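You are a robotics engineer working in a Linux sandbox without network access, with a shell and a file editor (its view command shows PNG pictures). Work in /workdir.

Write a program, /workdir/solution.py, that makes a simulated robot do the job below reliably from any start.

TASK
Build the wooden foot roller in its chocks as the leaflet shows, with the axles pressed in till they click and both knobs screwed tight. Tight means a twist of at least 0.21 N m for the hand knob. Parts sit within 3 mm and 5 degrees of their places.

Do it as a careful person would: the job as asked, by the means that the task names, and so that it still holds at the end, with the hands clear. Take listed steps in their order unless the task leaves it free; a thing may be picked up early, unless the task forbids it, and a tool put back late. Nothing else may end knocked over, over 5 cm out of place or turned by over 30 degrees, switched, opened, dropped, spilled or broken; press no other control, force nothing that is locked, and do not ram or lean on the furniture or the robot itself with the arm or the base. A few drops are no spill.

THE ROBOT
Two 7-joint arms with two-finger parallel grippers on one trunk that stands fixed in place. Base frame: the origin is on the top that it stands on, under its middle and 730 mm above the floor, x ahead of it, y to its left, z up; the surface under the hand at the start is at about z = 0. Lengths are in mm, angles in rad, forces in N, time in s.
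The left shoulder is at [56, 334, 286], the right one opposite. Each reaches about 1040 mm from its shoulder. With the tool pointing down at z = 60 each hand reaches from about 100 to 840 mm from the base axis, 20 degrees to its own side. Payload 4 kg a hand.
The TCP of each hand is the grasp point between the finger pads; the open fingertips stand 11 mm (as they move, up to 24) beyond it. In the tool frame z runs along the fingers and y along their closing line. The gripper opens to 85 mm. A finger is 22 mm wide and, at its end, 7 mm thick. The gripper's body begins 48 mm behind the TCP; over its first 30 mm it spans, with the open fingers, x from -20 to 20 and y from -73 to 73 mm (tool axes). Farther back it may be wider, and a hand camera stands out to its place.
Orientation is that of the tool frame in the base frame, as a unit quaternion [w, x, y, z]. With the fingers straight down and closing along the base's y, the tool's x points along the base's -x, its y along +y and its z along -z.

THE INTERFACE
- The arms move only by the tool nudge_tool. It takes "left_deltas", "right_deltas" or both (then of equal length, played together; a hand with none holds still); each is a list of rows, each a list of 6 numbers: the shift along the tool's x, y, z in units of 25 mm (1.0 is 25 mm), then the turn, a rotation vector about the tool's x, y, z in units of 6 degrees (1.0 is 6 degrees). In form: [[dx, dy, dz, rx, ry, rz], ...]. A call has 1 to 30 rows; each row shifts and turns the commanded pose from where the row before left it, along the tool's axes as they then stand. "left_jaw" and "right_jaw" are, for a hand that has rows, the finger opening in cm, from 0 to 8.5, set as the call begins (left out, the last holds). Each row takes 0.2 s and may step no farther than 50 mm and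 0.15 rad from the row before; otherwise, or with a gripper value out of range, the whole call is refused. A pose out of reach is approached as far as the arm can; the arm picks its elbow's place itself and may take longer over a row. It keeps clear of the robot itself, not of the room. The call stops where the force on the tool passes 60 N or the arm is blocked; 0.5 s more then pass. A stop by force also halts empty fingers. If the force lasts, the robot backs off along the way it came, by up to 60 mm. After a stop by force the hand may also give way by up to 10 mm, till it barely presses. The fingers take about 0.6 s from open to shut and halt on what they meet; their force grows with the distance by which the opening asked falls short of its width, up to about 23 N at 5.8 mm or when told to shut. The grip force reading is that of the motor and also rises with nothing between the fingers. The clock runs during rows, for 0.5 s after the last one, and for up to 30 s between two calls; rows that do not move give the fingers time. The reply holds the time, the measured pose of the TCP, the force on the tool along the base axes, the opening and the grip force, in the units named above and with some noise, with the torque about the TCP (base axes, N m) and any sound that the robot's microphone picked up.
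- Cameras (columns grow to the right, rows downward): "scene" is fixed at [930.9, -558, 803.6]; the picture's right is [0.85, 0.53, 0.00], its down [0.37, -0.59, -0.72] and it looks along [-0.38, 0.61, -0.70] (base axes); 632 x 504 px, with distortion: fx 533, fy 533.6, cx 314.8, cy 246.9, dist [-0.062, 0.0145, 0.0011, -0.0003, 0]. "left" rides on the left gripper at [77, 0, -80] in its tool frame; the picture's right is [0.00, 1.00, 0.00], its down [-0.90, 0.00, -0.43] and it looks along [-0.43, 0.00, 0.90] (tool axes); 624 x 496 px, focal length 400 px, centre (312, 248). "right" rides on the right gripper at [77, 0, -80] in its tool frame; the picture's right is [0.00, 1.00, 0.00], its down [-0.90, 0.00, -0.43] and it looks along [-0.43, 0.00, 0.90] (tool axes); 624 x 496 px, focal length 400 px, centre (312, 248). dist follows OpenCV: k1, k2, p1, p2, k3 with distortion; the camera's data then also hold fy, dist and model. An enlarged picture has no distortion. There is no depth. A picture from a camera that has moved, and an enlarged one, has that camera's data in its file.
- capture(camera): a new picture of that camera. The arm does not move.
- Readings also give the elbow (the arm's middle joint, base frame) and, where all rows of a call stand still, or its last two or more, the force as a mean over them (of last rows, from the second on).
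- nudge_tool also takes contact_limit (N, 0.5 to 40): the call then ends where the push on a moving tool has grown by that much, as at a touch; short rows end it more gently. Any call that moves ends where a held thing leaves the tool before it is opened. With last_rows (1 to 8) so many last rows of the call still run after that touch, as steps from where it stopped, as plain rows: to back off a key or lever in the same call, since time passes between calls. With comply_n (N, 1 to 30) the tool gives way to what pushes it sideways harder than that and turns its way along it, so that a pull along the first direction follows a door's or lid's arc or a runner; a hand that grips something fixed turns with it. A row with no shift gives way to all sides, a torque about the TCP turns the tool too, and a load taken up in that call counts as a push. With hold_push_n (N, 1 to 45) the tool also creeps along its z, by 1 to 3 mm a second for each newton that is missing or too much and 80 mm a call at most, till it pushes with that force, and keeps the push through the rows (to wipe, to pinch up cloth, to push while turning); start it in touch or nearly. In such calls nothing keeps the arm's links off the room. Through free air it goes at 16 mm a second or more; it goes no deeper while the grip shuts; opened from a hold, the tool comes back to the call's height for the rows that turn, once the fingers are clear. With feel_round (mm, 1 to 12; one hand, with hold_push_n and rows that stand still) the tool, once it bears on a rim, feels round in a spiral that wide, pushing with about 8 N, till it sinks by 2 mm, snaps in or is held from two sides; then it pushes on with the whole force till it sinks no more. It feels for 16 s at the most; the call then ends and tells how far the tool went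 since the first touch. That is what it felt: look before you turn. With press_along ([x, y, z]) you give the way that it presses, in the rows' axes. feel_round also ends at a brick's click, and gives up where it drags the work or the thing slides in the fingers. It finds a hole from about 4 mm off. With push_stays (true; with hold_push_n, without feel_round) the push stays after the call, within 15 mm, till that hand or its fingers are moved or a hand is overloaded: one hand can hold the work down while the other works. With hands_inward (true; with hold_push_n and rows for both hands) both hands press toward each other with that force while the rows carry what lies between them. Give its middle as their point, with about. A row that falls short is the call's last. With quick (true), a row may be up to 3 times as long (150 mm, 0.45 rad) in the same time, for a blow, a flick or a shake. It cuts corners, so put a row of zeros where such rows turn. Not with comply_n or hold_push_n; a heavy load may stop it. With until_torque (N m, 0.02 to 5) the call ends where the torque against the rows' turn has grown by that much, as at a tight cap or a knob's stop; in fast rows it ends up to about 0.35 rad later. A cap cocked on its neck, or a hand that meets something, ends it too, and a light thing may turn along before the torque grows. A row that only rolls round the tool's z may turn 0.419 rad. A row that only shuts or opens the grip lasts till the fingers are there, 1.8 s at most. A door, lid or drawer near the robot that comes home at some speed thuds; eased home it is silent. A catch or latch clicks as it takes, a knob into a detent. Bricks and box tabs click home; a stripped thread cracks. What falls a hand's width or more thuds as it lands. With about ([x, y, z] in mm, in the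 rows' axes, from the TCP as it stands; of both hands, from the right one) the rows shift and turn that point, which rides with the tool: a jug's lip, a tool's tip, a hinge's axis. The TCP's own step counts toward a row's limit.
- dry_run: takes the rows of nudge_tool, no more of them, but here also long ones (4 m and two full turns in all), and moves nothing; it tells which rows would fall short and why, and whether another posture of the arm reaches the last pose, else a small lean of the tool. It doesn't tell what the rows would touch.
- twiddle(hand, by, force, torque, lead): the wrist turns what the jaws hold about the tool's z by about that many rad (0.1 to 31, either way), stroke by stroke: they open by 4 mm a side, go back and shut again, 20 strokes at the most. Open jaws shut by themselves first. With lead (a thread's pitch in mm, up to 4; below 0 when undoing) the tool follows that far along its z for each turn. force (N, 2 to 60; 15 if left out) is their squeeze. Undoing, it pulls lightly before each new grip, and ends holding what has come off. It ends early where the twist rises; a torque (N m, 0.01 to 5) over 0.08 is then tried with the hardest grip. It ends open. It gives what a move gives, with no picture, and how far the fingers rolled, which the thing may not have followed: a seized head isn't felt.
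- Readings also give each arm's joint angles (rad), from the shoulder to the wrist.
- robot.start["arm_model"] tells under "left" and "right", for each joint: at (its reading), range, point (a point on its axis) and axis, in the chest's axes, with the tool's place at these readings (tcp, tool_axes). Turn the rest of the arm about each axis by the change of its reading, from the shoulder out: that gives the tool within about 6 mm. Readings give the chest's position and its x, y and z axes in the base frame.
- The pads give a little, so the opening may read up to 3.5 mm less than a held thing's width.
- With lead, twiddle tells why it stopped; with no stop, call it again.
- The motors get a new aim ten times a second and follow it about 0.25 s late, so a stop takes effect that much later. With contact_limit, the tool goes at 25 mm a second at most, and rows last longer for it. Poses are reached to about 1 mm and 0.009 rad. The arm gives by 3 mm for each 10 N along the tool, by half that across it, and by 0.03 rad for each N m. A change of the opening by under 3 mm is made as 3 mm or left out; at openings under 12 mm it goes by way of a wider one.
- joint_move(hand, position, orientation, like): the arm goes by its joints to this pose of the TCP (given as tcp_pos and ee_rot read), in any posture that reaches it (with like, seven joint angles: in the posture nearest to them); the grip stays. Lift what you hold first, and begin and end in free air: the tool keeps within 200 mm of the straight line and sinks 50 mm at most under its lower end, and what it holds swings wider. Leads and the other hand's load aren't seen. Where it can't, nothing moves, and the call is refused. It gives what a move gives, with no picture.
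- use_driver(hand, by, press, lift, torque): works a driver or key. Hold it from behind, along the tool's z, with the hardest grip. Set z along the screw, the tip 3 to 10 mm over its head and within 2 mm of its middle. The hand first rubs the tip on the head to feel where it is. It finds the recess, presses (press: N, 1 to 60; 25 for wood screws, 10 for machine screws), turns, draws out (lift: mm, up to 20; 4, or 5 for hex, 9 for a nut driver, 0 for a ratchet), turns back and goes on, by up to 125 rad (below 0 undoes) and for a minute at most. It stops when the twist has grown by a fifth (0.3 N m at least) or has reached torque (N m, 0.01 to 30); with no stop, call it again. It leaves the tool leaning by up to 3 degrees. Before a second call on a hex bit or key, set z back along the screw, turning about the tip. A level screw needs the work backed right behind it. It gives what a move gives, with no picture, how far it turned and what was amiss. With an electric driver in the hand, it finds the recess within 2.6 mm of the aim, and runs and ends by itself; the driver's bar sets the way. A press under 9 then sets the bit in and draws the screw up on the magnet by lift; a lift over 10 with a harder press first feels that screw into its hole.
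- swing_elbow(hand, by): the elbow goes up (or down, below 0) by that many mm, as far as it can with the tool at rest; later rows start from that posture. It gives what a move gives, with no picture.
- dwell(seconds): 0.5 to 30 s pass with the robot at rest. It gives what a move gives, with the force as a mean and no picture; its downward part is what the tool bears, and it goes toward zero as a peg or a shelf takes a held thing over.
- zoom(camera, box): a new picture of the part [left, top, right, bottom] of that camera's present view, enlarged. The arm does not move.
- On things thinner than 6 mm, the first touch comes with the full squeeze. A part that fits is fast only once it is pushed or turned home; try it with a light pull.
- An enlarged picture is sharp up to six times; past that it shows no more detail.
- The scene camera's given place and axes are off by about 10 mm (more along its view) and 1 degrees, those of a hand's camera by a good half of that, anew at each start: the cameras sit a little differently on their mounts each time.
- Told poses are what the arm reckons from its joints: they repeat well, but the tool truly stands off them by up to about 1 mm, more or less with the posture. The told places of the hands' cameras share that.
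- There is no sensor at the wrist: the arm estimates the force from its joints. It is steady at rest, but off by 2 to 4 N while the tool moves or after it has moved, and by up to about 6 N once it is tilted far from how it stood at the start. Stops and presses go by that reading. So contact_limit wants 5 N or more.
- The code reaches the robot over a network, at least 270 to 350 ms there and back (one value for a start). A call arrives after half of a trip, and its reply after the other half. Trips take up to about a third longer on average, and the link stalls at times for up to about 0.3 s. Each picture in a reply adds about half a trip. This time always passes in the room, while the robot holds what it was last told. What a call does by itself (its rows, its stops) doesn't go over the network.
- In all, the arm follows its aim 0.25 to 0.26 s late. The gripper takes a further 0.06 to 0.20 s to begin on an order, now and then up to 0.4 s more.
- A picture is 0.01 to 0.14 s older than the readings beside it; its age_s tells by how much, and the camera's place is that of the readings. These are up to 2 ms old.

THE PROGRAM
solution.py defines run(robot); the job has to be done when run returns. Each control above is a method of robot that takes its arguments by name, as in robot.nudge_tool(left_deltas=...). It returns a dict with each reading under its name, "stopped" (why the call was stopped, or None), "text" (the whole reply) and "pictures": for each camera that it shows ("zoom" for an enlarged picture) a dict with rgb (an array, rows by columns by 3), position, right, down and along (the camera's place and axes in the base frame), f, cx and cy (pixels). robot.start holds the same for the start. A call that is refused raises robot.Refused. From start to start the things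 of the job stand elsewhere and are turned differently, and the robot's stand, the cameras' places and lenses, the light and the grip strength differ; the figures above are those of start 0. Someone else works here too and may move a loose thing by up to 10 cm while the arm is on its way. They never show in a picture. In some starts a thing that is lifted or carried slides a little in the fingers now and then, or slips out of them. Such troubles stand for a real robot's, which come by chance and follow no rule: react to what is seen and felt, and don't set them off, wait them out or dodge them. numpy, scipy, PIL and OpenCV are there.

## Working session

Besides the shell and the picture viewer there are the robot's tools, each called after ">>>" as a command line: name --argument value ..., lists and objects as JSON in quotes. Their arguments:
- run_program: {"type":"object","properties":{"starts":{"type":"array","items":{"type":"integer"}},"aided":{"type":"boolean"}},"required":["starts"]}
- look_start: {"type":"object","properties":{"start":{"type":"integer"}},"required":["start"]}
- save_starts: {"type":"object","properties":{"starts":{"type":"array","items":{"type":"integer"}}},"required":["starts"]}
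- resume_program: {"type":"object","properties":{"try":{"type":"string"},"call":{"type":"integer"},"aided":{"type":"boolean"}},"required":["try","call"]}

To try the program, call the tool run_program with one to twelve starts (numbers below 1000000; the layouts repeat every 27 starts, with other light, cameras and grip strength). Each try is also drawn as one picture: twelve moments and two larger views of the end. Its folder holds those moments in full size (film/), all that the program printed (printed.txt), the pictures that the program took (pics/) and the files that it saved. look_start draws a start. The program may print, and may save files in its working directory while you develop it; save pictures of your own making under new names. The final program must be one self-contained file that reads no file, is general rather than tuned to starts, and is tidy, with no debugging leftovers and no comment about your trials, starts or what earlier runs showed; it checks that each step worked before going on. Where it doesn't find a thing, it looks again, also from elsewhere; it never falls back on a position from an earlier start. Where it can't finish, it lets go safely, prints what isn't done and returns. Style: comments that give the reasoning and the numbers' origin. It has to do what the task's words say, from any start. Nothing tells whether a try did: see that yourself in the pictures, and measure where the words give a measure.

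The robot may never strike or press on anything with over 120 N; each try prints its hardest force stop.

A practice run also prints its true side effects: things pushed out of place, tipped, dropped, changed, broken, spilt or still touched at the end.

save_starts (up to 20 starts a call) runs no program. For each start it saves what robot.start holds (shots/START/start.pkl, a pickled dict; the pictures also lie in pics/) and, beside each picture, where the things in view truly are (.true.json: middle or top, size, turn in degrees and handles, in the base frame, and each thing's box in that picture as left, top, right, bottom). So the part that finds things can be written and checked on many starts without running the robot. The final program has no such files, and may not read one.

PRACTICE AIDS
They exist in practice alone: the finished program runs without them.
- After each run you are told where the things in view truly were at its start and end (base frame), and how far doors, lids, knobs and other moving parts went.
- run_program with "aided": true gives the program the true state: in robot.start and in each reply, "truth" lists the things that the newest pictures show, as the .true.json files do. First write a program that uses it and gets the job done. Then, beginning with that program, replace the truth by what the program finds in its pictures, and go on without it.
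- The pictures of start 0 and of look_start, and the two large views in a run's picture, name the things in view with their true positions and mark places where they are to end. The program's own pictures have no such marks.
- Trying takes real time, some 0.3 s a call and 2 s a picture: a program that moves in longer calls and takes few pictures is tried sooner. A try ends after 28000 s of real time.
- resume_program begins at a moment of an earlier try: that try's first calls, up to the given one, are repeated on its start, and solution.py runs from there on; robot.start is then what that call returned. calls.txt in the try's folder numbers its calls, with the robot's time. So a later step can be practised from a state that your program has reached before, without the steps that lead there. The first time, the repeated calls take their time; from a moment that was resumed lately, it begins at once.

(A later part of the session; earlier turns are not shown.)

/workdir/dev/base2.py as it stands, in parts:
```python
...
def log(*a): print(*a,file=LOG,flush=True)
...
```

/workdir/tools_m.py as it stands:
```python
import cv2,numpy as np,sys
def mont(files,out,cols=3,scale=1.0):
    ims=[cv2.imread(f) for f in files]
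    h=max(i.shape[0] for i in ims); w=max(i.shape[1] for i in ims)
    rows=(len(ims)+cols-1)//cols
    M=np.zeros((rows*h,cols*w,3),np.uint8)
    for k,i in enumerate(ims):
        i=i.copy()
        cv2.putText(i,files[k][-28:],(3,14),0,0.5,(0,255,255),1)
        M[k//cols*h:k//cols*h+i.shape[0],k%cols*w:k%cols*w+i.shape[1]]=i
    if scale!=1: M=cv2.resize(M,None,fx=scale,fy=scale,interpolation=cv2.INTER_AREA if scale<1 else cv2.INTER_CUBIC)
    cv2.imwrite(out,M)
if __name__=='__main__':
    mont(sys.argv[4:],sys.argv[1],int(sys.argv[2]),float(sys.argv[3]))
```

```bash
cd /workdir; for d in runs/0{08,09,10,11,12,13}_*; do echo $d; grep -h 'REL\|MOVED' $d/log.txt | sed 's/   REL //; s/ roller//' | paste - - - - - | tr -s ' \t' ' '; grep -h "\['" $d/log.txt | grep -v 'as much as was asked' | cut -c1-60,170-400; done
```

```text
runs/008_start27
studded [ 0.1 -0.6 92.4] 0 92.0 studded [-0.6 0.1 25.4] 0 92.0 studded [-0.6 -0.4 26.3] 0 92.0 studded [-0.9 -0.1 26.2] 1 142.0 studded [ 0.1 0.7 26.4] 0 91.0
waisted [-0.3 -0.5 92.3] 0 -141.0 waisted [-0.4 0.7 25.5] 0 -141.0 waisted [-0.1 -0.4 26.7] 0 -141.0 waisted [-0.4 -0.7 26.4] 0 -77.0 waisted [ 0.5 -0.6 26.4] 0 -142.0
ribbed [ 0.7 -0.8 93.7] 0 -9.0 ribbed [-0.4 0.3 25.9] 0 -9.0 ribbed [-1.2 -0.2 26.7] 0 -9.0 ribbed [-1.3 -0.1 26.4] 0 56.0 ribbed [-0.9 -0.1 26.6] 0 -8.0
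spacer [ -0. 0.3 116.7] 0 90.0 spacer [-0.8 0.4 49.9] 0 90.0 spacer [-0.2 0.3 50.3] 0 90.0 spacer [-0.6 0.3 50.5] 0 65.0 spacer [-0.7 -0.1 49.9] 0 90.0
runs/008_start30
studded [ 0.7 0.3 93.2] 0 95.0 studded [-1.1 -8.2 23.3] 8 99.0 studded [-0.4 0.5 26. ] 4 95.0 studded [ 0.2 0.5 25.5] 3 40.0 studded [-0.7 0.2 26.1] 4 95.0
waisted [ 0.7 -0.4 92.7] 0 140.0 waisted [ 0.5 -0.9 25.9] 0 140.0 waisted [ 0.2 0.2 27.2] 0 141.0 waisted [ 1.3 -0.4 26.1] 1 86.0 waisted [ 0.3 0.5 27. ] 1 140.0
ribbed [ 0.7 -0.4 92.9] 0 170.0 ribbed [ 0.2 0.8 26.7] 0 170.0 ribbed [ 0.8 0.4 26.3] 0 170.0 ribbed [-0. 1.2 27.5] 0 145.0 ribbed [ 0.2 0.3 27. ] 0 170.0
spacer [ 0.7 0.6 116.2] 0 90.0 spacer [ 0. -0. 48.8] 0 90.0 spacer [-1.2 -0. 49.5] 0 98.0 spacer [-1. 1.1 49.4] 1 44.0 spacer [-0.7 0.1 48.9] 1 98.0
runs/008_start32
studded [ 0.1 -0.4 92.7] 0 164.0 studded [-0.7 -0.4 26. ] 0 164.0 studded [-0.5 -0.4 26.1] 1 164.0 studded [-1.5 -0. 34. ] 0 -131.0 studded [-0.7 0.1 34.1] 0 165.0
waisted [41.1 70.8 92.5] 0 -69.0 MOVED [580. 277. 35.] {'name': 'waisted', 'centre': [501.0, 298.0, 35.0], 'size': [32.0, 30.0, 46.0], 'yaw': -69.0, 'tilt': 0, 'foot_top_z': [12.0, 58.0]} ribbed [ 0.1 -0. 92.5] 0 80.0 ribbed [ 0.1 0.7 25.5] 0 80.0 ribbed [ 0.4 0. 26.6] 0 81.0
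ribbed [ 0. -0. 26.] 1 137.0 ribbed [ 0.5 0.1 25.7] 0 87.0 spacer [ 0.2 -0.9 116.8] 0 90.0 spacer [ 0.4 0.6 50. ] 0 90.0 spacer [ 0.9 0.3 50.5] 1 98.0
spacer [ 0.8 -0.1 49.9] 1 43.0 spacer [ 0.4 0.4 49.5] 1 98.0 
runs/008_start33
studded [ 0.6 0.8 93.9] 0 -169.0 studded [-0.6 0.2 26.1] 0 -169.0 studded [ 0. 0.2 26.5] 0 -169.0 studded [-0.4 0.1 26.1] 0 166.0 studded [-0.4 -0.1 26.9] 0 -169.0
waisted [ 0.1 0.1 92.3] 0 131.0 waisted [-0. 0.1 25.7] 0 131.0 waisted [ 0.5 0. 26.1] 0 131.0 waisted [-0.6 -0.3 26. ] 0 -163.0 waisted [ 0.1 -0.1 25.4] 0 131.0
ribbed [ 0.3 -0.2 92.7] 0 -109.0 ribbed [ 0.4 -0.3 25.7] 0 -109.0 ribbed [ 1.2 0.1 27. ] 0 -112.0 ribbed [ 1.7 -0.1 26.3] 0 -77.0 ribbed [ 1.4 -0.1 25.9] 0 -112.0
spacer [ -0.5 -0.5 116.8] 0 90.0 spacer [-0. 0. 49.8] 0 90.0 spacer [ 1.5 -0.4 49.5] 1 83.0 spacer [ 1.2 0.2 49.5] 1 44.0 spacer [ 0.5 0. 50.6] 1 84.0
runs/008_start34
studded [ 0.8 0.6 93.2] 0 172.0 studded [ 0.1 0.8 25.3] 0 172.0 studded [-0.4 0. 26.7] 1 172.0 studded [ 0. 0.4 25.7] 1 147.0 studded [-0.1 -0.1 25.6] 1 172.0
waisted [-0.4 -0.2 92.9] 0 -42.0 waisted [ 0.5 -0.1 25.8] 0 -42.0 waisted [-0.3 -0.8 26.3] 0 -42.0 waisted [ 0.7 0.1 26.8] 0 -52.0 waisted [ 0.2 0.3 25.9] 0 -42.0
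ribbed [ 0.5 0.2 93.3] 0 115.0 ribbed [-0.2 -0. 26.3] 0 115.0 ribbed [-2. 0.6 25.7] 0 119.0 ribbed [-0.7 -0.1 26. ] 1 64.0 ribbed [-0.7 1. 26.3] 1 119.0
spacer [-1.000e-01 -1.000e-01 1.171e+02] 0 90.0 spacer [-0.2 0.5 50.7] 0 90.0 spacer [-0.2 -0.7 49.9] 0 90.0 spacer [ 0.1 -0.1 49.6] 0 65.0 spacer [ 0.3 0.4 51. ] 0 90.0
runs/008_start47
studded [-0. -0.3 92.5] 0 -38.0 studded [ 0.6 -0.4 26. ] 0 -38.0 studded [-0.2 0.3 26.1] 0 -36.0 studded [-0.2 0.5 26.6] 1 -46.0 studded [-0.7 0.7 26.5] 0 -35.0
waisted [ 0.5 -0.3 92.4] 0 -85.0 waisted [ 0.3 -0.7 26. ] 0 -85.0 waisted [ 0.3 0.2 26.6] 1 -85.0 waisted [ 0.9 -0.3 26.8] 1 -140.0 waisted [ 0.4 0.1 25.8] 1 -85.0
ribbed [-1.1 -0.3 92.9] 0 82.0 ribbed [-0.7 -0.3 26.1] 0 82.0 ribbed [-0.3 -0.8 27. ] 1 82.0 ribbed [-0.4 -0.4 26.9] 1 71.0 ribbed [-0.4 0.2 27. ] 1 81.0
spacer [ -1. -1.3 116.4] 0 90.0 spacer [-0.6 -0.4 50.2] 0 90.0 spacer [ 0.4 -0.3 50.5] 0 84.0 spacer [-0.3 -0.5 49.9] 0 44.0 spacer [-0.4 0.1 50.3] 0 84.0
runs/009_*
runs/010_*
runs/011_*
runs/012_*
runs/013_*grep: runs/009_*/log.txt: No such file or directory
grep: runs/009_*/log.txt: No such file or directory
grep: runs/010_*/log.txt: No such file or directory
grep: runs/010_*/log.txt: No such file or directory
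grep: runs/011_*/log.txt: No such file or directory
grep: runs/011_*/log.txt: No such file or directory
grep: runs/012_*/log.txt: No such file or directory
grep: runs/012_*/log.txt: No such file or directory
grep: runs/013_*/log.txt: No such file or directory
grep: runs/013_*/log.txt: No such file or directory
```

```bash
cd /workdir
sed -n 15,26p runs/008_start30/log.txt | cut -c1-200; cd runs; python3 ../tools_m.py ../tmp/a.png 4 0.8 008_start30/p0_{0,1,2,3}.png 008_start32/p0_{2,3}.png 008_start32/p2_{1,3}.png 008_start27/p3_{0,1,2,3}.png
```

```text
40.1 l go [533. -75. 220.] 65 0 -> [533.2, -74.4, 220.0] F[0.9, 0.6, -0.5] M[-0.25, 0.05, -0.03] gap 85.2 g0.0 J[0.6, 0.9, -0.4, 0.9, 0.3, 1.5, 1.2] []
43.0 l go [533. -35. 200.] 110 0 -> [533.3, -35.3, 200.2] F[-0.1, -0.8, -0.6] M[0.04, 0.01, 0.03] gap 85.2 g0.1 J[0.6, 0.8, -0.2, 1.0, 0.2, 1.3, 0.5] []
44.9 l go [533.1 -35.1 280. ] 110 0 -> [532.6, -35.2, 280.7] F[1.2, -2.5, -0.2] M[0.29, 0.04, 0.09] gap 85.2 g0.0 J[0.6, 0.7, -0.2, 0.9, 0.2, 1.6, 0.5] []
47.7 l go [504. 211. 280.] 120 0 -> [504.7, 210.5, 280.9] F[-0.5, 0.1, 0.2] M[0.11, -0.26, 0.03] gap 48.4 g0.0 J[0.1, 0.4, -0.2, 1.5, 0.1, 1.3, 0.7] []
50.2 l go [504. 211. 128.] 120 0 -> [504.1, 211.4, 128.2] F[0.9, -0.2, 0.6] M[0.1, -0.01, 0.0] gap 48.4 g0.1 J[0.1, 0.6, -0.2, 1.7, 0.1, 0.9, 0.7] []
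   REL studded roller [ 0.7  0.3 93.2] 0 95.0
52.3 l go [504. 211.  61.] 120 0 -> [503.6, 211.8, 60.3] F[0.4, 1.1, 0.2] M[-0.02, -0.13, 0.07] gap 48.4 g0.1 J[0.2, 0.7, -0.2, 1.8, 0.2, 0.7, 0.6] []
   REL studded roller [-1.1 -8.2 23.3] 8 99.0
54.8 l go [503.9 211.2  60.8] 120 0 -> [503.8, 211.6, 62.0] F[-0.3, -0.9, 2.3] M[0.11, -0.14, -0.02] gap 31.6 g34.7 J[0.2, 0.7, -0.2, 1.8, 0.2, 0.7, 0.7] []
56.5 l go [504. 211. 118.] 120 0 -> [503.6, 211.8, 119.0] F[-0.3, 0.0, -2.9] M[0.09, -0.11, -0.02] gap 31.6 g34.8 J[0.1, 0.6, -0.2, 1.7, 0.1, 0.8, 0.7] []
   REL studded roller [-0.4  0.5 26. ] 4 95.0
59.5 l go [504. 211. 270.] 120 0 -> [503.8, 211.5, 269.3] F[-1.3, 0.4, -1.7] M[-0.18, -0.19, 0.05] gap 31.6 g34.9 J[0.1, 0.4, -0.2, 1.5, 0.1, 1.3, 0.7] []
```

View /workdir/tmp/a.png

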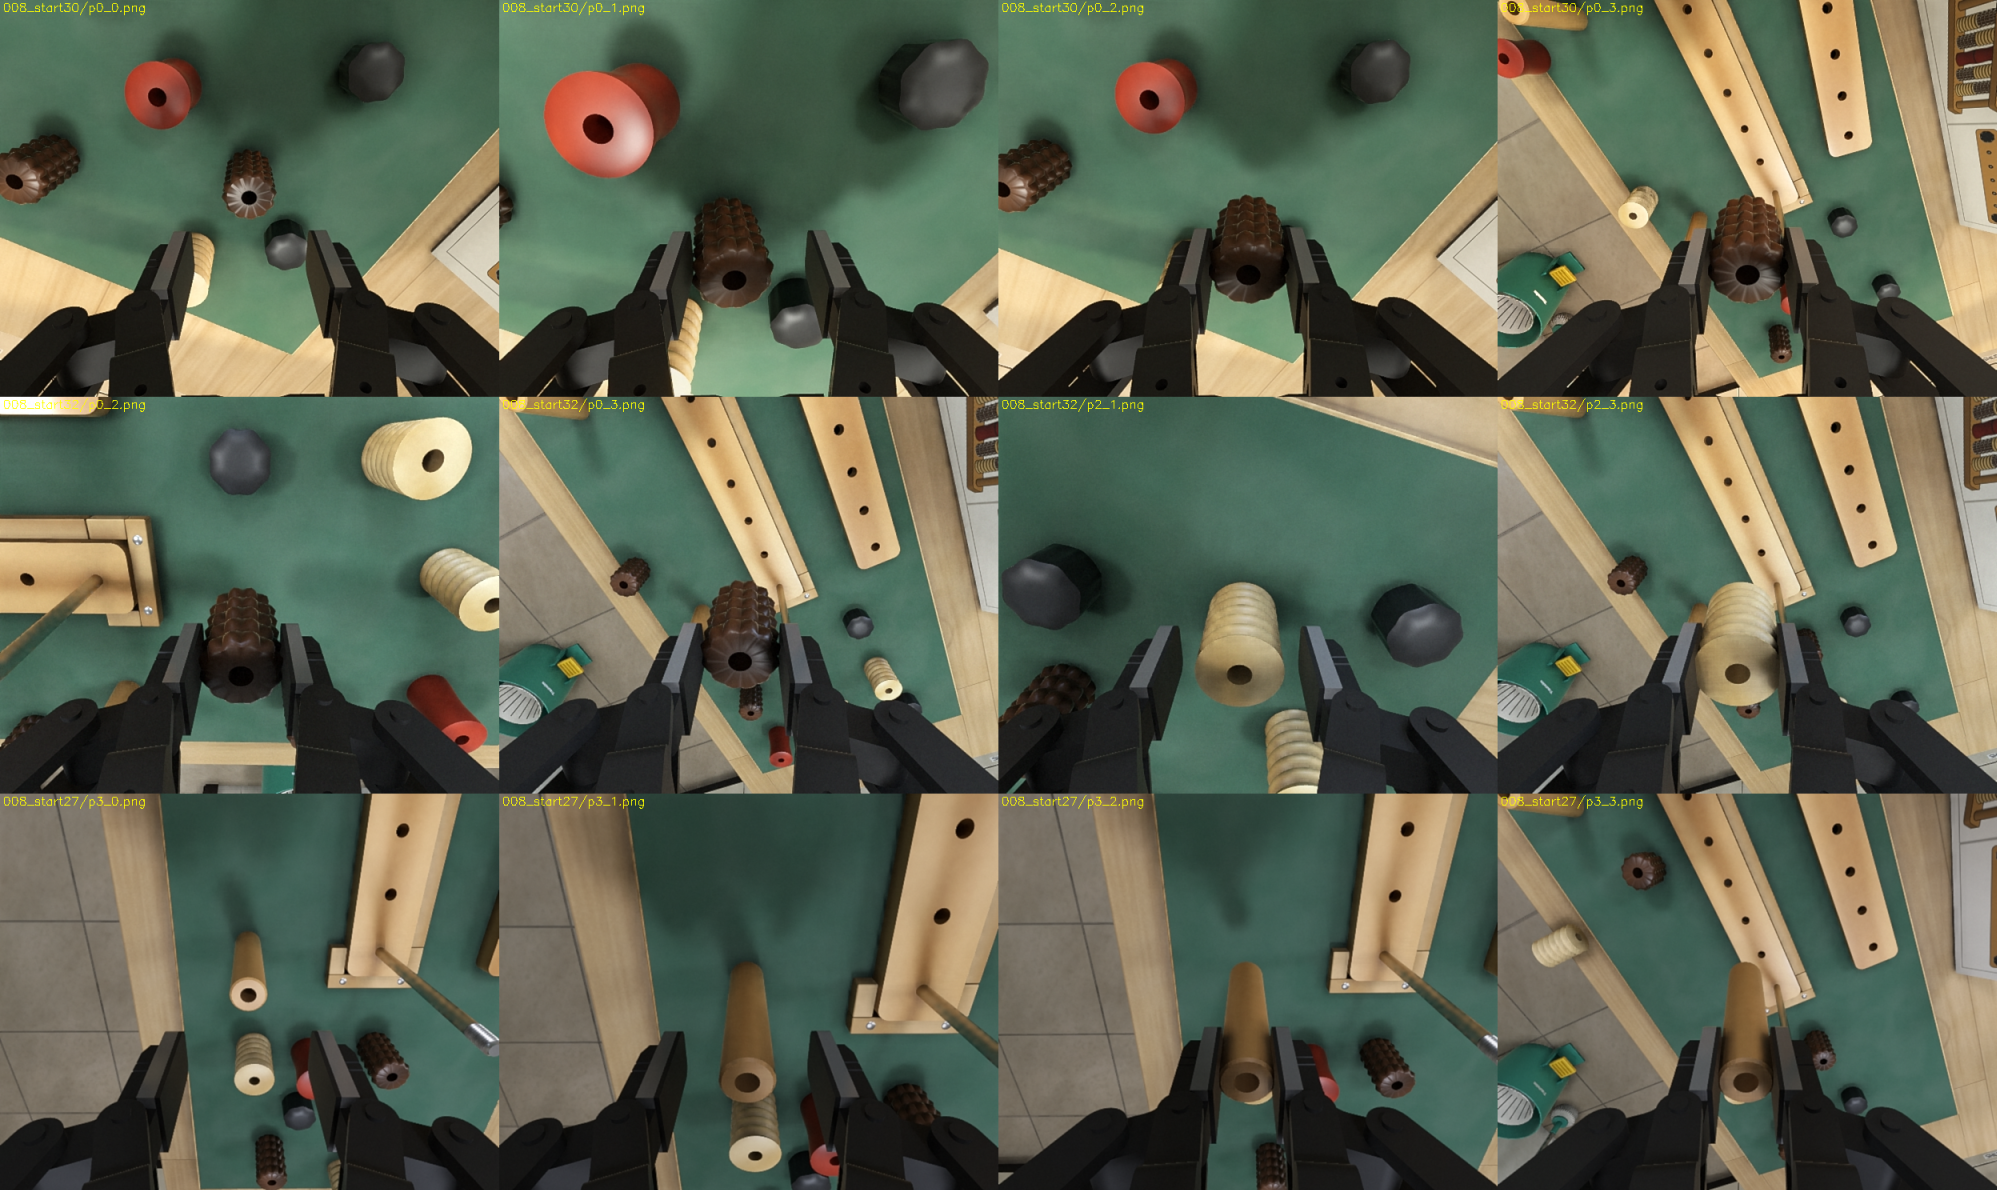

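```bash
cd /workdir/runs; python3 ../tools_m.py ../tmp/a.png 3 1 008_start27/r{0,2}.png 008_start30/r0.png 008_start32/r0.png 008_start33/r0.png 008_start34/r0.png 008_start47/r2.png 008_start33/r3.png 008_start34/l4.png
```

```text
(no output)
```

View /workdir/tmp/a.png

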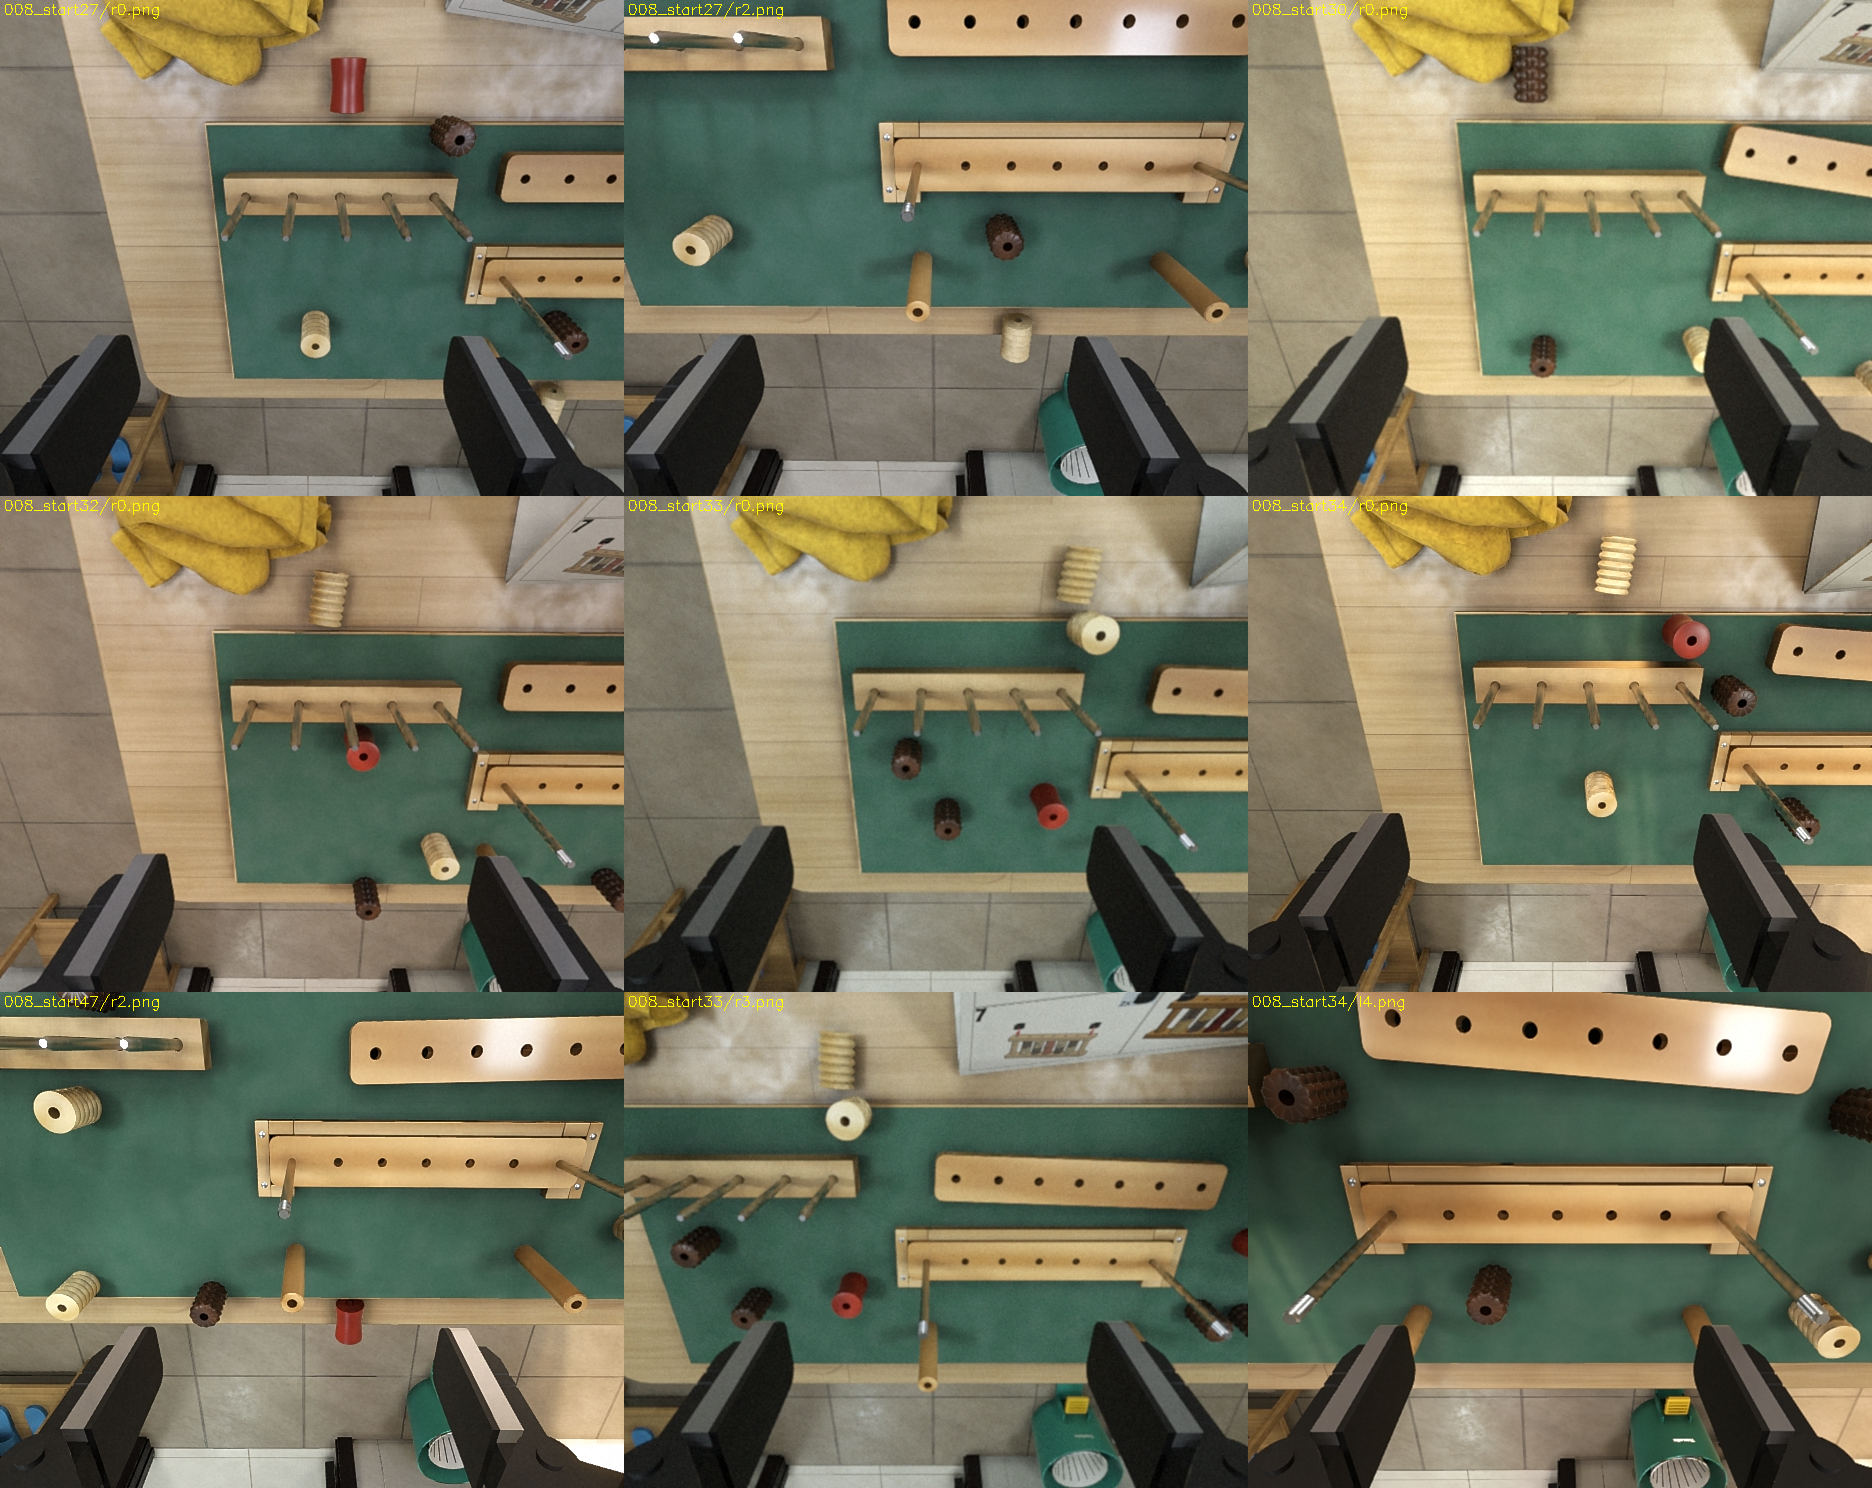

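```bash
cd /workdir; mkdir -p src
cat > src/10_view.py <<'E'
# ---------------------------------------------------------------------------
# Pictures
# ---------------------------------------------------------------------------

def unit(degrees):
    """The level unit vector(s) at this bearing."""
    a = np.radians(degrees)
    return np.stack([np.cos(a), np.sin(a), np.zeros_like(a)], -1)


def bearing(v):
    return float(np.degrees(np.arctan2(v[1], v[0])))


def level(v):
    """The level length of a vector."""
    return float(np.hypot(v[0], v[1]))


def at_height(p, z):
    return np.array([p[0], p[1], z], float)


def wrap(degrees, period=360.0):
    return (degrees + period / 2) % period - period / 2


def nearest_rotation(m):
    u, _, vt = np.linalg.svd(m)
    return u @ vt


class View:
    """One picture of a hand's camera, with the camera's corrected place."""

    def __init__(self, picture, tool_pos, gap, fix=np.zeros(6)):
        self.rgb = np.asarray(picture["rgb"], np.float32)
        self.red = np.ascontiguousarray(self.rgb[..., 0])   # wood, paint and stain all reflect red best
        self.told_rot = nearest_rotation(np.array([picture[k] for k in ("right", "down", "along")], float).T)
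        self.told_pos = np.array(picture["position"], float)
        self.f = float(picture["f"])
        self.centre = np.array([picture["cx"], picture["cy"]], float)
        # The camera's axes are told ten times finer than the tool's quaternion, so the tool's come from them.
        self.tool_rot = self.told_rot @ CAMERA_AXES.T
        self.tool_pos = np.array(tool_pos, float)
        self.gap = gap
        self.correct(fix)

    def correct(self, fix):
        """Applies the mount's error: a shift (mm) and a rotation vector (rad) in the camera's axes."""
        self.pos = self.told_pos + self.told_rot @ fix[:3]
        self.rot = self.told_rot @ Rotation.from_rotvec(fix[3:]).as_matrix()
        self._open = None

    def pixel(self, points):
        q = (np.asarray(points, float) - self.pos) @ self.rot
        return q[..., :2] / np.maximum(q[..., 2:], 1.0) * self.f + self.centre

    def ray(self, pixels):
        q = (np.asarray(pixels, float) - self.centre) / self.f
        return np.concatenate([q, np.ones_like(q[..., :1])], -1) @ self.rot.T

    def drop(self, point, z):
        """Where the line of sight through a point meets the height z."""
        d = np.asarray(point, float) - self.pos
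        return self.pos + d * (z - self.pos[2]) / d[..., 2:]

    def sample(self, points, image):
        uv = self.pixel(points).astype(np.float32)
        grid = uv.reshape(-1, uv.shape[-2], 2) if uv.ndim > 1 else uv.reshape(1, 1, 2)
        out = cv2.remap(image, grid, None, cv2.INTER_LINEAR, borderMode=cv2.BORDER_CONSTANT)
        return out.reshape(uv.shape[:-1] + image.shape[2:])

    def sees(self, points):
        """Whether points fall in the picture and clear of the hand's own fingers."""
        if self._open is None:
            mask = np.ones(self.red.shape, np.uint8)
            for corners in finger_hulls(self.gap):
                uv = self.pixel(self.tool_pos + corners @ self.tool_rot.T)
                cv2.fillConvexPoly(mask, cv2.convexHull(np.clip(uv, -1e4, 1e4).astype(np.int32)), 0)
            self._open = cv2.erode(mask, np.ones((7, 7), np.uint8)).astype(np.float32)
        return self.sample(points, self._open) > 0.99

    def mm_per_pixel(self, point):
        return float(np.linalg.norm(point - self.pos)) / self.f

    def plan(self, z, step=1.0, reach=480.0):
        """The points of a level grid at the height z that covers what the picture shows near the camera."""
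        h, w = self.red.shape
        rays = self.ray([[0, 0], [w, 0], [w, h], [0, h]])
        rays[:, 2] = np.minimum(rays[:, 2], -0.05)
        xy = (rays * (z - self.pos[2]) / rays[:, 2:])[:, :2].clip(-reach, reach) + self.pos[:2]
        x, y = np.meshgrid(*(np.arange(a, b + step, step) for a, b in zip(xy.min(0), xy.max(0))), indexing="ij")
        return np.dstack([x, y, np.full_like(x, z)])


def peaks(score, least, apart):
    """The indices of a map's local maxima over a threshold, best first."""
    top = (score >= least) & (score >= ndimage.maximum_filter(score, apart))
    return sorted(zip(*np.nonzero(top)), key=lambda ij: -score[ij])


def dark_spots(view, z, least=0.25):
    """Places at the height z where something the size of a bore is darker than all round it."""
    grid = view.plan(z)
    shade = np.log(view.sample(grid, view.red) + 8.0)
    inside = cv2.GaussianBlur(shade, (0, 0), 1.6)
    outside = cv2.GaussianBlur(shade, (0, 0), 1.2)
    ring = np.stack([np.roll(outside, np.rint(7 * u[:2]).astype(int), (0, 1)) for u in unit(np.arange(0, 360, 30))])
    # The second darkest of twelve places on the ring counts, so that a rod may cross it.
    score = (np.partition(ring, 1, axis=0)[1] - inside) * view.sees(grid)
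    return [grid[ij] for ij in peaks(score, least, 7)]


def fit_circle(view, centre, radius, slack=2.0, sign=1, gamma=1.0):
    """Fits a level circle to the edge round a dark spot (a bright one with sign -1).

    Gives its middle, its radius and the share of the rim that lies on it within half a pixel or 0.3 mm.
    """
    spokes = unit(np.arange(0, 360, 7.5))
    middle = np.array(centre, float)
    pixel = view.mm_per_pixel(middle)
    tolerance = max(0.3, 0.5 * pixel)
    fitted = radius
    for reach in (slack, 0.6 * slack, 0.4 * slack):
        steps = np.arange(max(radius - reach - 1, 0.2), radius + reach + 1, 0.05)
        profile = view.sample(middle + spokes[:, None] * steps[:, None], view.red) ** gamma
        slope = sign * ndimage.gaussian_filter1d(profile, 12 * pixel + 2, axis=1, order=1, mode="nearest")
        slope[:, np.abs(steps - radius) > reach + 0.3] = -np.inf
        edge = steps[slope.argmax(1)]
        terms = np.c_[spokes[:, :2], np.ones(len(spokes))]
        weight = np.ones(len(spokes))
        for _ in range(8):
            fit = np.linalg.lstsq(terms * weight[:, None], edge * weight, rcond=None)[0]
            miss = edge - terms @ fit
            weight = 1 / (1 + (miss / tolerance) ** 2)
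        middle[:2] += fit[:2]
        fitted = fit[2]
    return middle, float(fitted), float(np.mean(np.abs(miss) < tolerance))


def triangulate(sightings):
    """The point nearest to the lines of sight of (view, point on the line) pairs."""
    normal, right = np.zeros((3, 3)), np.zeros(3)
    for view, point in sightings:
        d = (point - view.pos) / np.linalg.norm(point - view.pos)
        across = np.eye(3) - np.outer(d, d)
        normal += across
        right += across @ view.pos
    return np.linalg.solve(normal, right)


# ---------------------------------------------------------------------------
# The rails, by their holes
# ---------------------------------------------------------------------------

class Rail:
    """A rail's place: the middle of its top face and the bearing of its length."""

    def __init__(self, middle, angle):
        self.middle = np.array(middle, float)
        self.angle = 90 + wrap(angle - 90, 180)   # a rail is the same both ways round; its length points left

    def point(self, along, ahead=0.0, z=None):
        p = self.middle + along * unit(self.angle) + ahead * unit(self.angle - 90)
        return p if z is None else at_height(p, z)

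    def local(self, points):
        """Gives (along, ahead) of points."""
        d = np.asarray(points) - self.middle
        return d @ unit(self.angle), d @ unit(self.angle - 90)

    def covers(self, points, length, width):
        along, ahead = self.local(points)
        return (np.abs(along) < length / 2) & (np.abs(ahead) < width / 2)

    @staticmethod
    def through(places, points):
        """The rail whose holes at these places along it lie nearest to the points."""
        slope, middle = np.polyfit(places, np.array(points), 1)
        way = unit(bearing(slope))
        return Rail(np.mean(points, 0) - np.mean(places) * way, bearing(slope))


def measure_hole(view, guess, radius, slack=2.0):
    """The middle of a hole of this radius in wood near the guess, or None."""
    if not view.sees(guess + (radius + 2) * unit(np.arange(0, 360, 45))).all():
        return None
    middle, fitted, share = fit_circle(view, guess, radius, slack)
    ring = view.sample(middle + (radius + 2) * unit(np.arange(0, 360, 30)), view.red)
    core = view.sample(middle + 0.4 * radius * unit(np.arange(0, 360, 60)), view.red)
    good = share > 0.7 and abs(fitted - radius) < 0.7 and core.mean() < 0.75 * np.median(ring)
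    return middle if good else None


def hole_rows(view, z, radius):
    """Rows of holes 40 mm apart at the height z, each as a list of (whole pitches from its first, middle)."""
    holes = [measure_hole(view, spot, radius) for spot in dark_spots(view, z)]
    holes = np.array([h for h in holes if h is not None]).reshape(-1, 3)
    rows = {}
    for a, b in itertools.combinations(holes, 2):
        if abs(level(b - a) - PITCH) > 1.6:
            continue
        way = (b - a) / level(b - a)
        along, aside = (holes - a) @ way, np.cross(holes - a, way)[:, 2]
        count = np.rint(along / level(b - a))
        # The allowance grows with the distance, and takes in the outer holes' 2 mm wider pitch.
        on = (np.abs(aside) < 1 + 0.02 * np.abs(along)) & (np.abs(along - count * level(b - a)) < 2.5 + 0.02 * np.abs(along))
        members = np.nonzero(on & (np.abs(count) < 7))[0]
        members = members[np.argsort(count[members])]
        rows[frozenset(members)] = [(int(count[i] - count[members[0]]), holes[i]) for i in members]
    return sorted(rows.values(), key=len, reverse=True)


def find_base_rail(view):
    """The rail in the chocks: just five holes in a row, with the rods' places in view and no hole at them."""
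    for row in hole_rows(view, RAIL_TOP, BASE_HOLE_RADIUS):
        if [n for n, _ in row] == [0, 1, 2, 3, 4]:
            rail = Rail.through(AXLE_PLACES, [p for _, p in row])
            if view.sees(np.array([rail.point(s * (ROD_PLACE + 10)) for s in (-1, 1)])).all():
                return rail
    return None


def find_top_rail(view, z=RAIL_TOP):
    """The loose rail: seven holes in a row, of which the outer ones and three more must show."""
    for row in hole_rows(view, z, TOP_HOLE_RADIUS):
        if len(row) >= 5 and row[-1][0] == 6:
            return Rail.through([TOP_PLACES[n] for n, _ in row], [p for _, p in row])
    return None


def base_holes(view, rail):
    """The base rail's holes that show within 12 mm of where they are expected, by their places along it."""
    spots = np.array(dark_spots(view, RAIL_TOP)).reshape(-1, 3)
    found = {}
    for place in AXLE_PLACES:
        for spot in spots[np.linalg.norm(spots - rail.point(place), axis=1) < 12]:
            middle = measure_hole(view, spot, BASE_HOLE_RADIUS)
            if middle is not None:
                found[place] = middle
    return found


def adjust_camera(views, rail, fix):
    """Solves for the camera's mounting error and the base rail's place together (a bundle adjustment).

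    Gives the error, the rail, how many views showed three holes or more, and the misfit in pixels.
    """
    sightings = []
    for view in views:
        view.correct(fix)
        holes = base_holes(view, rail)
        if len(holes) >= 3:
            sightings.append((view, list(holes), view.pixel(np.array(list(holes.values())))))
    if not sightings:
        return fix, rail, 0, np.inf

    def misfit(x):
        guess = Rail([x[6], x[7], RAIL_TOP], x[8])
        parts = [x[:3] / 25, x[3:6] / 0.045]   # a weak pull to the told mount: five times its stated error per pixel
        for view, places, pixels in sightings:
            view.correct(x[:6])
            parts.append((view.pixel(np.array([guess.point(s) for s in places])) - pixels).ravel())
        return np.concatenate(parts)

    x = least_squares(misfit, np.r_[fix, rail.middle[:2], rail.angle], loss="soft_l1", f_scale=0.4, x_scale="jac").x
    error = float(np.sqrt(np.mean(misfit(x)[6:] ** 2)))
    return x[:6], Rail([x[6], x[7], RAIL_TOP], x[8]), len(sightings), error


E
cat > src/00_head.py <<'E'
"""Builds the wooden foot roller as its leaflet shows.

Lengths are in mm and angles in degrees, in the robot's base frame, unless a name or a comment says otherwise.
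"""
import itertools

import cv2
import numpy as np
from scipy import ndimage
from scipy.optimize import least_squares
from scipy.spatial.transform import Rotation

# ---------------------------------------------------------------------------
# The kit. Its sizes are measured from pictures; where things stand is found anew each time.
# ---------------------------------------------------------------------------

MAT_TOP = 12.0
MAT_SIZE = (856.0, 316.0)          # the chocks are screwed to the middle of the mat's board
CHOCKS_SIZE = (312.0, 74.0)
RAIL_SIZE = (284.0, 46.0)
RAIL_THICKNESS = 16.0
RAIL_TOP = MAT_TOP + RAIL_THICKNESS
PITCH = 40.0
AXLE_PLACES = (-80.0, -40.0, 0.0, 40.0, 80.0)
ROD_PLACE = 122.0
TOP_PLACES = (-ROD_PLACE,) + AXLE_PLACES + (ROD_PLACE,)
BASE_HOLE_RADIUS = 4.0
TOP_HOLE_RADIUS = 4.55
BORE_RADIUS = 4.3
ROD_TOP = 152.0
AXLE_TOP = 136.0                   # the same in the stand and, pressed home, in the rail
STAND_SIZE = (222.0, 38.0)
STAND_TOP = 36.0
STAND_PLACES = (-90.0, -45.0, 0.0, 45.0, 90.0)

# ---------------------------------------------------------------------------
# The hand, in its tool frame
# ---------------------------------------------------------------------------

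CAMERA_POS = np.array([77.0, 0.0, -80.0])
CAMERA_AXES = Rotation.from_euler("yz", [0, 0]).as_matrix()
PALM = 48.0                        # how far behind the TCP the body begins


def fingertip(gap):
    """How far the fingertips stand beyond the TCP: they swing on 57 mm links, from 11 mm when wide open."""
    return float(np.sqrt(57.15 ** 2 - (gap / 2 - 5.1) ** 2) - 32.2)


def finger_hulls(gap):
    """The corners of the fingers and their links, as four convex pieces."""
    g, tip = gap / 2, fingertip(gap)
    knuckle = 60 + 0.155 * gap
    finger = [(11, g, tip), (11, g + 7, tip), (11, g + 15, tip - 36), (11, g, tip - 38)]
    links = [(13, g, tip - 38), (13, g + 15, tip - 36), (14, g + 32, tip - 42), (16, knuckle, -78), (20, 8, -78),
             (20, g - 2, tip - 46)]
    return [np.array([(sx * x, sy * y, z) for x, y, z in piece for sx in (-1, 1)], float)
            for piece in (finger, links) for sy in (-1, 1)]


E
cat > dev/off.py <<'E'
import glob,pickle,sys,os,time
import numpy as np,cv2
_src=''.join(open(f).read() for f in sorted(glob.glob('/workdir/src/*.py')))
exec(compile(_src,'sol','exec'),globals())
def load(n,fix=np.zeros(6)):
    d=pickle.load(open(n+'.pkl','rb')); d['rgb']=cv2.imread(n+'.png')[...,::-1]; h=d['hand']; st=d['state']
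    v=View(d,st[h+'_tcp_pos'],st[h+'_finger_gap'],fix); v.truth=d.get('truth'); v.name=n; v.d=d; return v
def shot(s,h):
    d=pickle.load(open(f'/workdir/shots/{s}/start.pkl','rb')); return View(d['pictures'][h],d[h+'_tcp_pos'],d[h+'_finger_gap'])
E
python3 - <<'E'
import pickle,numpy as np
from scipy.spatial.transform import Rotation as R
A=[];P=[]
for s in range(40):
    d=pickle.load(open(f'shots/{s}/start.pkl','rb'))
    for h in('left','right'):
        p=d['pictures'][h]; q=d[h+'_ee_rot']; T=R.from_quat(q[1:]+q[:1]).as_matrix()
        A.append(T.T@np.array([p['right'],p['down'],p['along']]).T); P.append(T.T@(p['position']-np.array(d[h+'_tcp_pos'])))
print(np.mean(A,0).round(4),np.std(A,0).round(4),np.mean(P,0),np.std(P,0)); m=np.mean(A,0); print(np.degrees(np.arctan2(-m[0,2],m[2,2])))
E
```

```text
[[-1.000e-04 -9.027e-01 -4.303e-01]
 [ 1.000e+00 -0.000e+00 -1.000e-04]
 [ 1.000e-04 -4.303e-01  9.027e-01]] [[0.0012 0.0004 0.0009]
 [0.     0.0012 0.001 ]
 [0.001  0.0009 0.0004]] [ 7.69644612e+01 -4.61205373e-03 -7.92325512e+01] [0.54230591 0.53859421 0.53976255]
25.483659496604655
```

```bash
cd /workdir; sed -i 's/^CAMERA_AXES = .*/CAMERA_AXES = Rotation.from_euler("zy", [90, -25.48], degrees=True).as_matrix()   # right, down, along/' src/00_head.py
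cat > tmp/c1.py <<'E'
import sys; sys.path.insert(0,'dev')
from off import *
print(CAMERA_AXES.round(4))
P=[];W=[]
for n in glob.glob('runs/008*/[lr]?.png'):
    v=load(n[:-4]); P.append(v.tool_rot.T@(v.told_pos-v.tool_pos)); q=v.d['state'][v.d['hand']+'_ee_rot']
    W.append(Rotation.from_matrix(Rotation.from_quat(q[1:]+q[:1]).as_matrix().T@v.tool_rot).as_rotvec())
print(np.mean(P,0),np.std(P,0),np.degrees(np.mean(W,0)),np.degrees(np.std(W,0)))
for d in sorted(glob.glob('runs/008*')):
    for h in 'rl':
        vs=[load(f'{d}/{h}{i}') for i in range(7)]
        t=time.time(); rails=[find_base_rail(v) for v in vs]
        rail=next(r for r in rails if r)
        s=f"{d[-2:]}{h} {''.join('x' if r else '.' for r in rails)}"
        for sel in([2,3,4,5,6],[4,5,6],[2,4,6]):
            fix,r,n,e=adjust_camera([vs[i] for i in sel],rail,np.zeros(6))
            s+=f" | {fix[:3].round(1)} {np.degrees(fix[3:]).round(2)} {r.middle[:2].round(1)} {r.angle:.2f} {n} {e:.2f}"
            if sel[1]==3: np.save(f'{d}/fix_{h}.npy',np.r_[fix,r.middle,r.angle])
        print(s)
E
python3 tmp/c1.py
```

```text
[[ 0.     -0.9027 -0.4302]
 [ 1.      0.     -0.    ]
 [ 0.     -0.4302  0.9027]]
[ 7.67760271e+01  1.75859366e-02 -7.93713740e+01] [0.5350225  0.52895504 0.2808278 ] [ 0.00178386 -0.02285583  0.00855238] [0.09512226 0.08706853 0.08129402]
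27r ....x.. | [ 7.4 -0.3  5. ] [ 0.02 -0.56 -0.21] [533.1  24.6] 90.03 5 0.07 | [ 7.  -0.2  5. ] [-0.01 -0.55  0.25] [533.3  24.5] 89.59 3 0.03 | [ 7.2 -0.8  4.9] [-0.07 -0.5  -0.3 ] [533.1  24.7] 90.15 3 0.04Traceback (most recent call last):
  File "/workdir/tmp/c1.py", line 13, in <module>
    rail=next(r for r in rails if r)
StopIteration
```

```bash
cd /workdir; cat > tmp/c2.py <<'E'
import sys; sys.path.insert(0,'dev')
from off import *
for d in sorted(glob.glob('runs/008*'))[:2]:
    for h in 'rl':
        vs=[load(f'{d}/{h}{i}') for i in range(7)]
        print([ (v.tool_rot.T@(v.told_pos-v.tool_pos)).round(1).tolist() for v in vs])
for n in['27/r2','27/l3','33/r3']:
    v=load('runs/008_start'+n)
    sp=dark_spots(v,28); print(n,len(sp))
    for s in sp:
        if 500<s[0]<570: 
            m,r,sh=fit_circle(v,s,4.0); print(s.round(0),m.round(1),round(r,2),round(sh,2),measure_hole(v,s,4.0) is not None)
E
python3 tmp/c2.py
```

```text
[[76.6, 0.3, -79.3], [76.7, 0.1, -79.2], [76.4, 0.1, -79.5], [76.4, 0.1, -79.3], [76.9, 0.2, -79.3], [76.8, 0.4, -79.4], [77.1, 0.2, -79.4]]
[[76.1, 0.8, -79.2], [76.2, 1.0, -79.5], [76.2, 1.0, -79.4], [75.7, 0.4, -79.2], [76.0, 1.0, -79.5], [76.1, -0.5, -78.8], [76.8, -1.0, -79.0]]
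[[76.8, 0.0, -79.5], [77.0, -0.3, -79.5], [77.2, 0.2, -80.6], [77.0, -0.2, -79.4], [76.8, -0.2, -79.7], [77.1, -0.3, -79.5], [77.2, -0.1, -79.4]]
[[77.0, -0.6, -79.9], [77.6, -0.6, -79.7], [77.6, -1.3, -79.3], [77.2, -0.9, -79.1], [77.4, -0.3, -79.3], [78.0, 0.2, -79.8], [77.6, 1.0, -79.3]]
27/r2 24
[532. -59.  28.] [532.7 -58.6  28. ] 4.02 1.0 True
[532. -19.  28.] [532.7 -18.   28. ] 4.04 1.0 True
[533.  63.  28.] [532.8  63.6  28. ] 4.04 1.0 True
[532.  22.  28.] [532.7  22.8  28. ] 4.08 1.0 True
[533. 104.  28.] [532.9 104.4  28. ] 4.06 1.0 True
[ 510. -120.   28.] [ 509.8 -119.9   28. ] 2.98 0.83 False
[561. 136.  28.] [561.1 138.3  28. ] 4.72 0.81 False
[508. 163.  28.] [507.4 163.3  28. ] 3.02 0.73 False
[533. 147.  28.] [532.7 147.6  28. ] 3.78 0.75 True
[561. -95.  28.] [560.4 -95.   28. ] 4.6 0.71 True
27/l3 35
[530. 247.  28.] [530.7 247.2  28. ] 4.32 1.0 True
[538. 430.  28.] [538.6 430.6  28. ] 4.37 1.0 True
[530.  63.  28.] [530.4  63.2  28. ] 3.73 1.0 True
[530. 103.  28.] [530.2 102.8  28. ] 3.72 1.0 True
[530. -16.  28.] [530.7 -16.3  28. ] 3.84 1.0 True
[530.  23.  28.] [530.6  23.4  28. ] 3.73 1.0 True
[530. -56.  28.] [530.8 -56.1  28. ] 3.89 1.0 True
[506. 161.  28.] [506.4 161.7  28. ] 3.03 0.83 False
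[ 506. -112.   28.] [ 506.6 -112.2   28. ] 3.08 0.92 False
[531. -98.  28.] [531.4 -98.2  28. ] 3.88 0.73 True
33/r3 40
[ 526. -457.   28.] [ 525.8 -456.6   28. ] 4.1 1.0 True
[534.   7.  28.] [533.7   6.5  28. ] 3.66 1.0 True
[ 534. -154.   28.] [ 533.1 -154.    28. ] 3.65 1.0 True
[ 533. -114.   28.] [ 533.2 -113.9   28. ] 3.65 1.0 True
[534. -74.  28.] [533.4 -73.7  28. ] 3.65 1.0 True
[534. -34.  28.] [533.6 -33.7  28. ] 3.68 1.0 True
[ 510. -214.   28.] [ 509.4 -213.9   28. ] 3.06 0.9 False
[509.  63.  28.] [509.1  63.   28. ] 3.14 0.98 False
```

```bash
cd /workdir; cat > tmp/c2.py <<'E'
import sys; sys.path.insert(0,'dev')
from off import *
for d in sorted(glob.glob('runs/008*'))[:4]:
    for h in 'rl':
        vs=[load(f'{d}/{h}{i}') for i in range(7)]
        if h=='l': vs+=[load(n[:-4]) for n in sorted(glob.glob(d+'/p?_[01].png'))[:5]]
        D=np.array([v.told_pos-v.tool_pos-v.tool_rot@[77,0,-79.4] for v in vs])
        s=pickle.load(open(f'shots/{d[-2:]}/start.pkl','rb')); H={'r':'right','l':'left'}[h]; v=View(s['pictures'][H],s[H+'_tcp_pos'],85)
        print(d[-2:],h,'start',(v.told_pos-v.tool_pos-v.tool_rot@[77,0,-79.4]).round(1), (np.array(s['arm_model'][H]['tcp'])+s['chest position']-v.tool_pos).round(1))
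        for k in range(3): print('   ',D[:,k].round(1))
E
python3 tmp/c2.py
```

```text
27 r start [ 0.1  0.1 -0.3] [0.1 0.2 0. ]
    [0.4 0.3 0.6 0.6 0.1 0.5 0.2]
    [0.3 0.1 0.1 0.1 0.2 0.  0. ]
    [-0.1 -0.2  0.1 -0.1 -0.1 -0.   0. ]
27 l start [ 0.8  0.9 -0.4] [-0.1  0.   0. ]
    [0.9 0.8 0.8 1.3 1.  0.8 0.9 0.9 1.  0.8 0.9 0.8]
    [0.8 1.  1.  0.4 1.  0.6 0.6 1.  0.8 0.6 1.  0.5]
    [-0.2  0.1  0.  -0.2  0.1 -0.5 -0.4 -0.3  0.2  0.3  0.  -0. ]
30 r start [-0.1 -0.1  0.3] [0.1 0.2 0.1]
    [ 0.2  0.  -0.2 -0.   0.2 -0.3 -0. ]
    [ 0.  -0.3  0.2 -0.2 -0.2 -0.   0.2]
    [ 0.1  0.1  1.2 -0.   0.3  0.1 -0. ]
30 l start [-0.4 -0.7 -0. ] [-0.2  0.2  0.1]
    [-0.  -0.6 -0.6 -0.2 -0.4 -0.6 -0.7 -0.5 -0.5 -0.5 -0.2 -0.4]
    [-0.6 -0.6 -1.3 -0.9 -0.3 -0.8 -0.9 -0.5 -0.7 -0.5 -0.5 -0.5]
    [ 0.5  0.3 -0.1 -0.3 -0.1  0.4 -0.1 -0.   1.1  0.5  0.5  0. ]
32 r start [ 0.1  0.1 -0. ] [0.  0.3 0.1]
    [0.3 0.3 0.1 0.5 0.6 0.1 0.2]
    [ 0.4 -0.  -0.4  0.1 -0.2 -0.1 -0. ]
    [ 0.  -0.5 -0.1 -0.2  0.4 -0.3 -0. ]
32 l start [ 1.  -0.2  0.1] [-0.1  0.3  0.1]
    [1.1 1.  1.1 1.3 1.3 0.6 0.9 1.1 1.4 0.9 0.9 1.1]
    [ 0.2 -0.1 -0.2 -0.7  0.1 -0.4 -0.4 -0.4 -0.6 -0.5  0.  -0.2]
    [-0.  -0.3 -0.2 -0.2  0.3  0.  -0.1  0.4 -0.  -0.   0.3  0.3]
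33 r start [-0.   0.2 -0.2] [-0.   0.2  0. ]
    [ 0.6 -0.3 -0.2  0.2 -0.   0.1  0. ]
    [ 0.6  0.  -0.   0.4 -0.   0.3  0.3]
    [-0.1 -0.4 -0.1 -0.4  0.3 -0.1 -0.5]
33 l start [-0.3  0.9 -0.3] [-0.1  0.   0. ]
    [-0.2 -0.3 -0.5 -0.4 -0.  -0.4 -0.1 -0.1 -0.4 -0.3 -0.2  0. ]
    [0.9 0.8 1.4 0.8 1.1 1.2 1.2 1.3 1.5 1.2 1.1 1.1]
    [-0.2  0.  -0.7 -0.4  0.3  0.1 -0.3 -0.3 -0.3  0.  -0.2  0.1]
```

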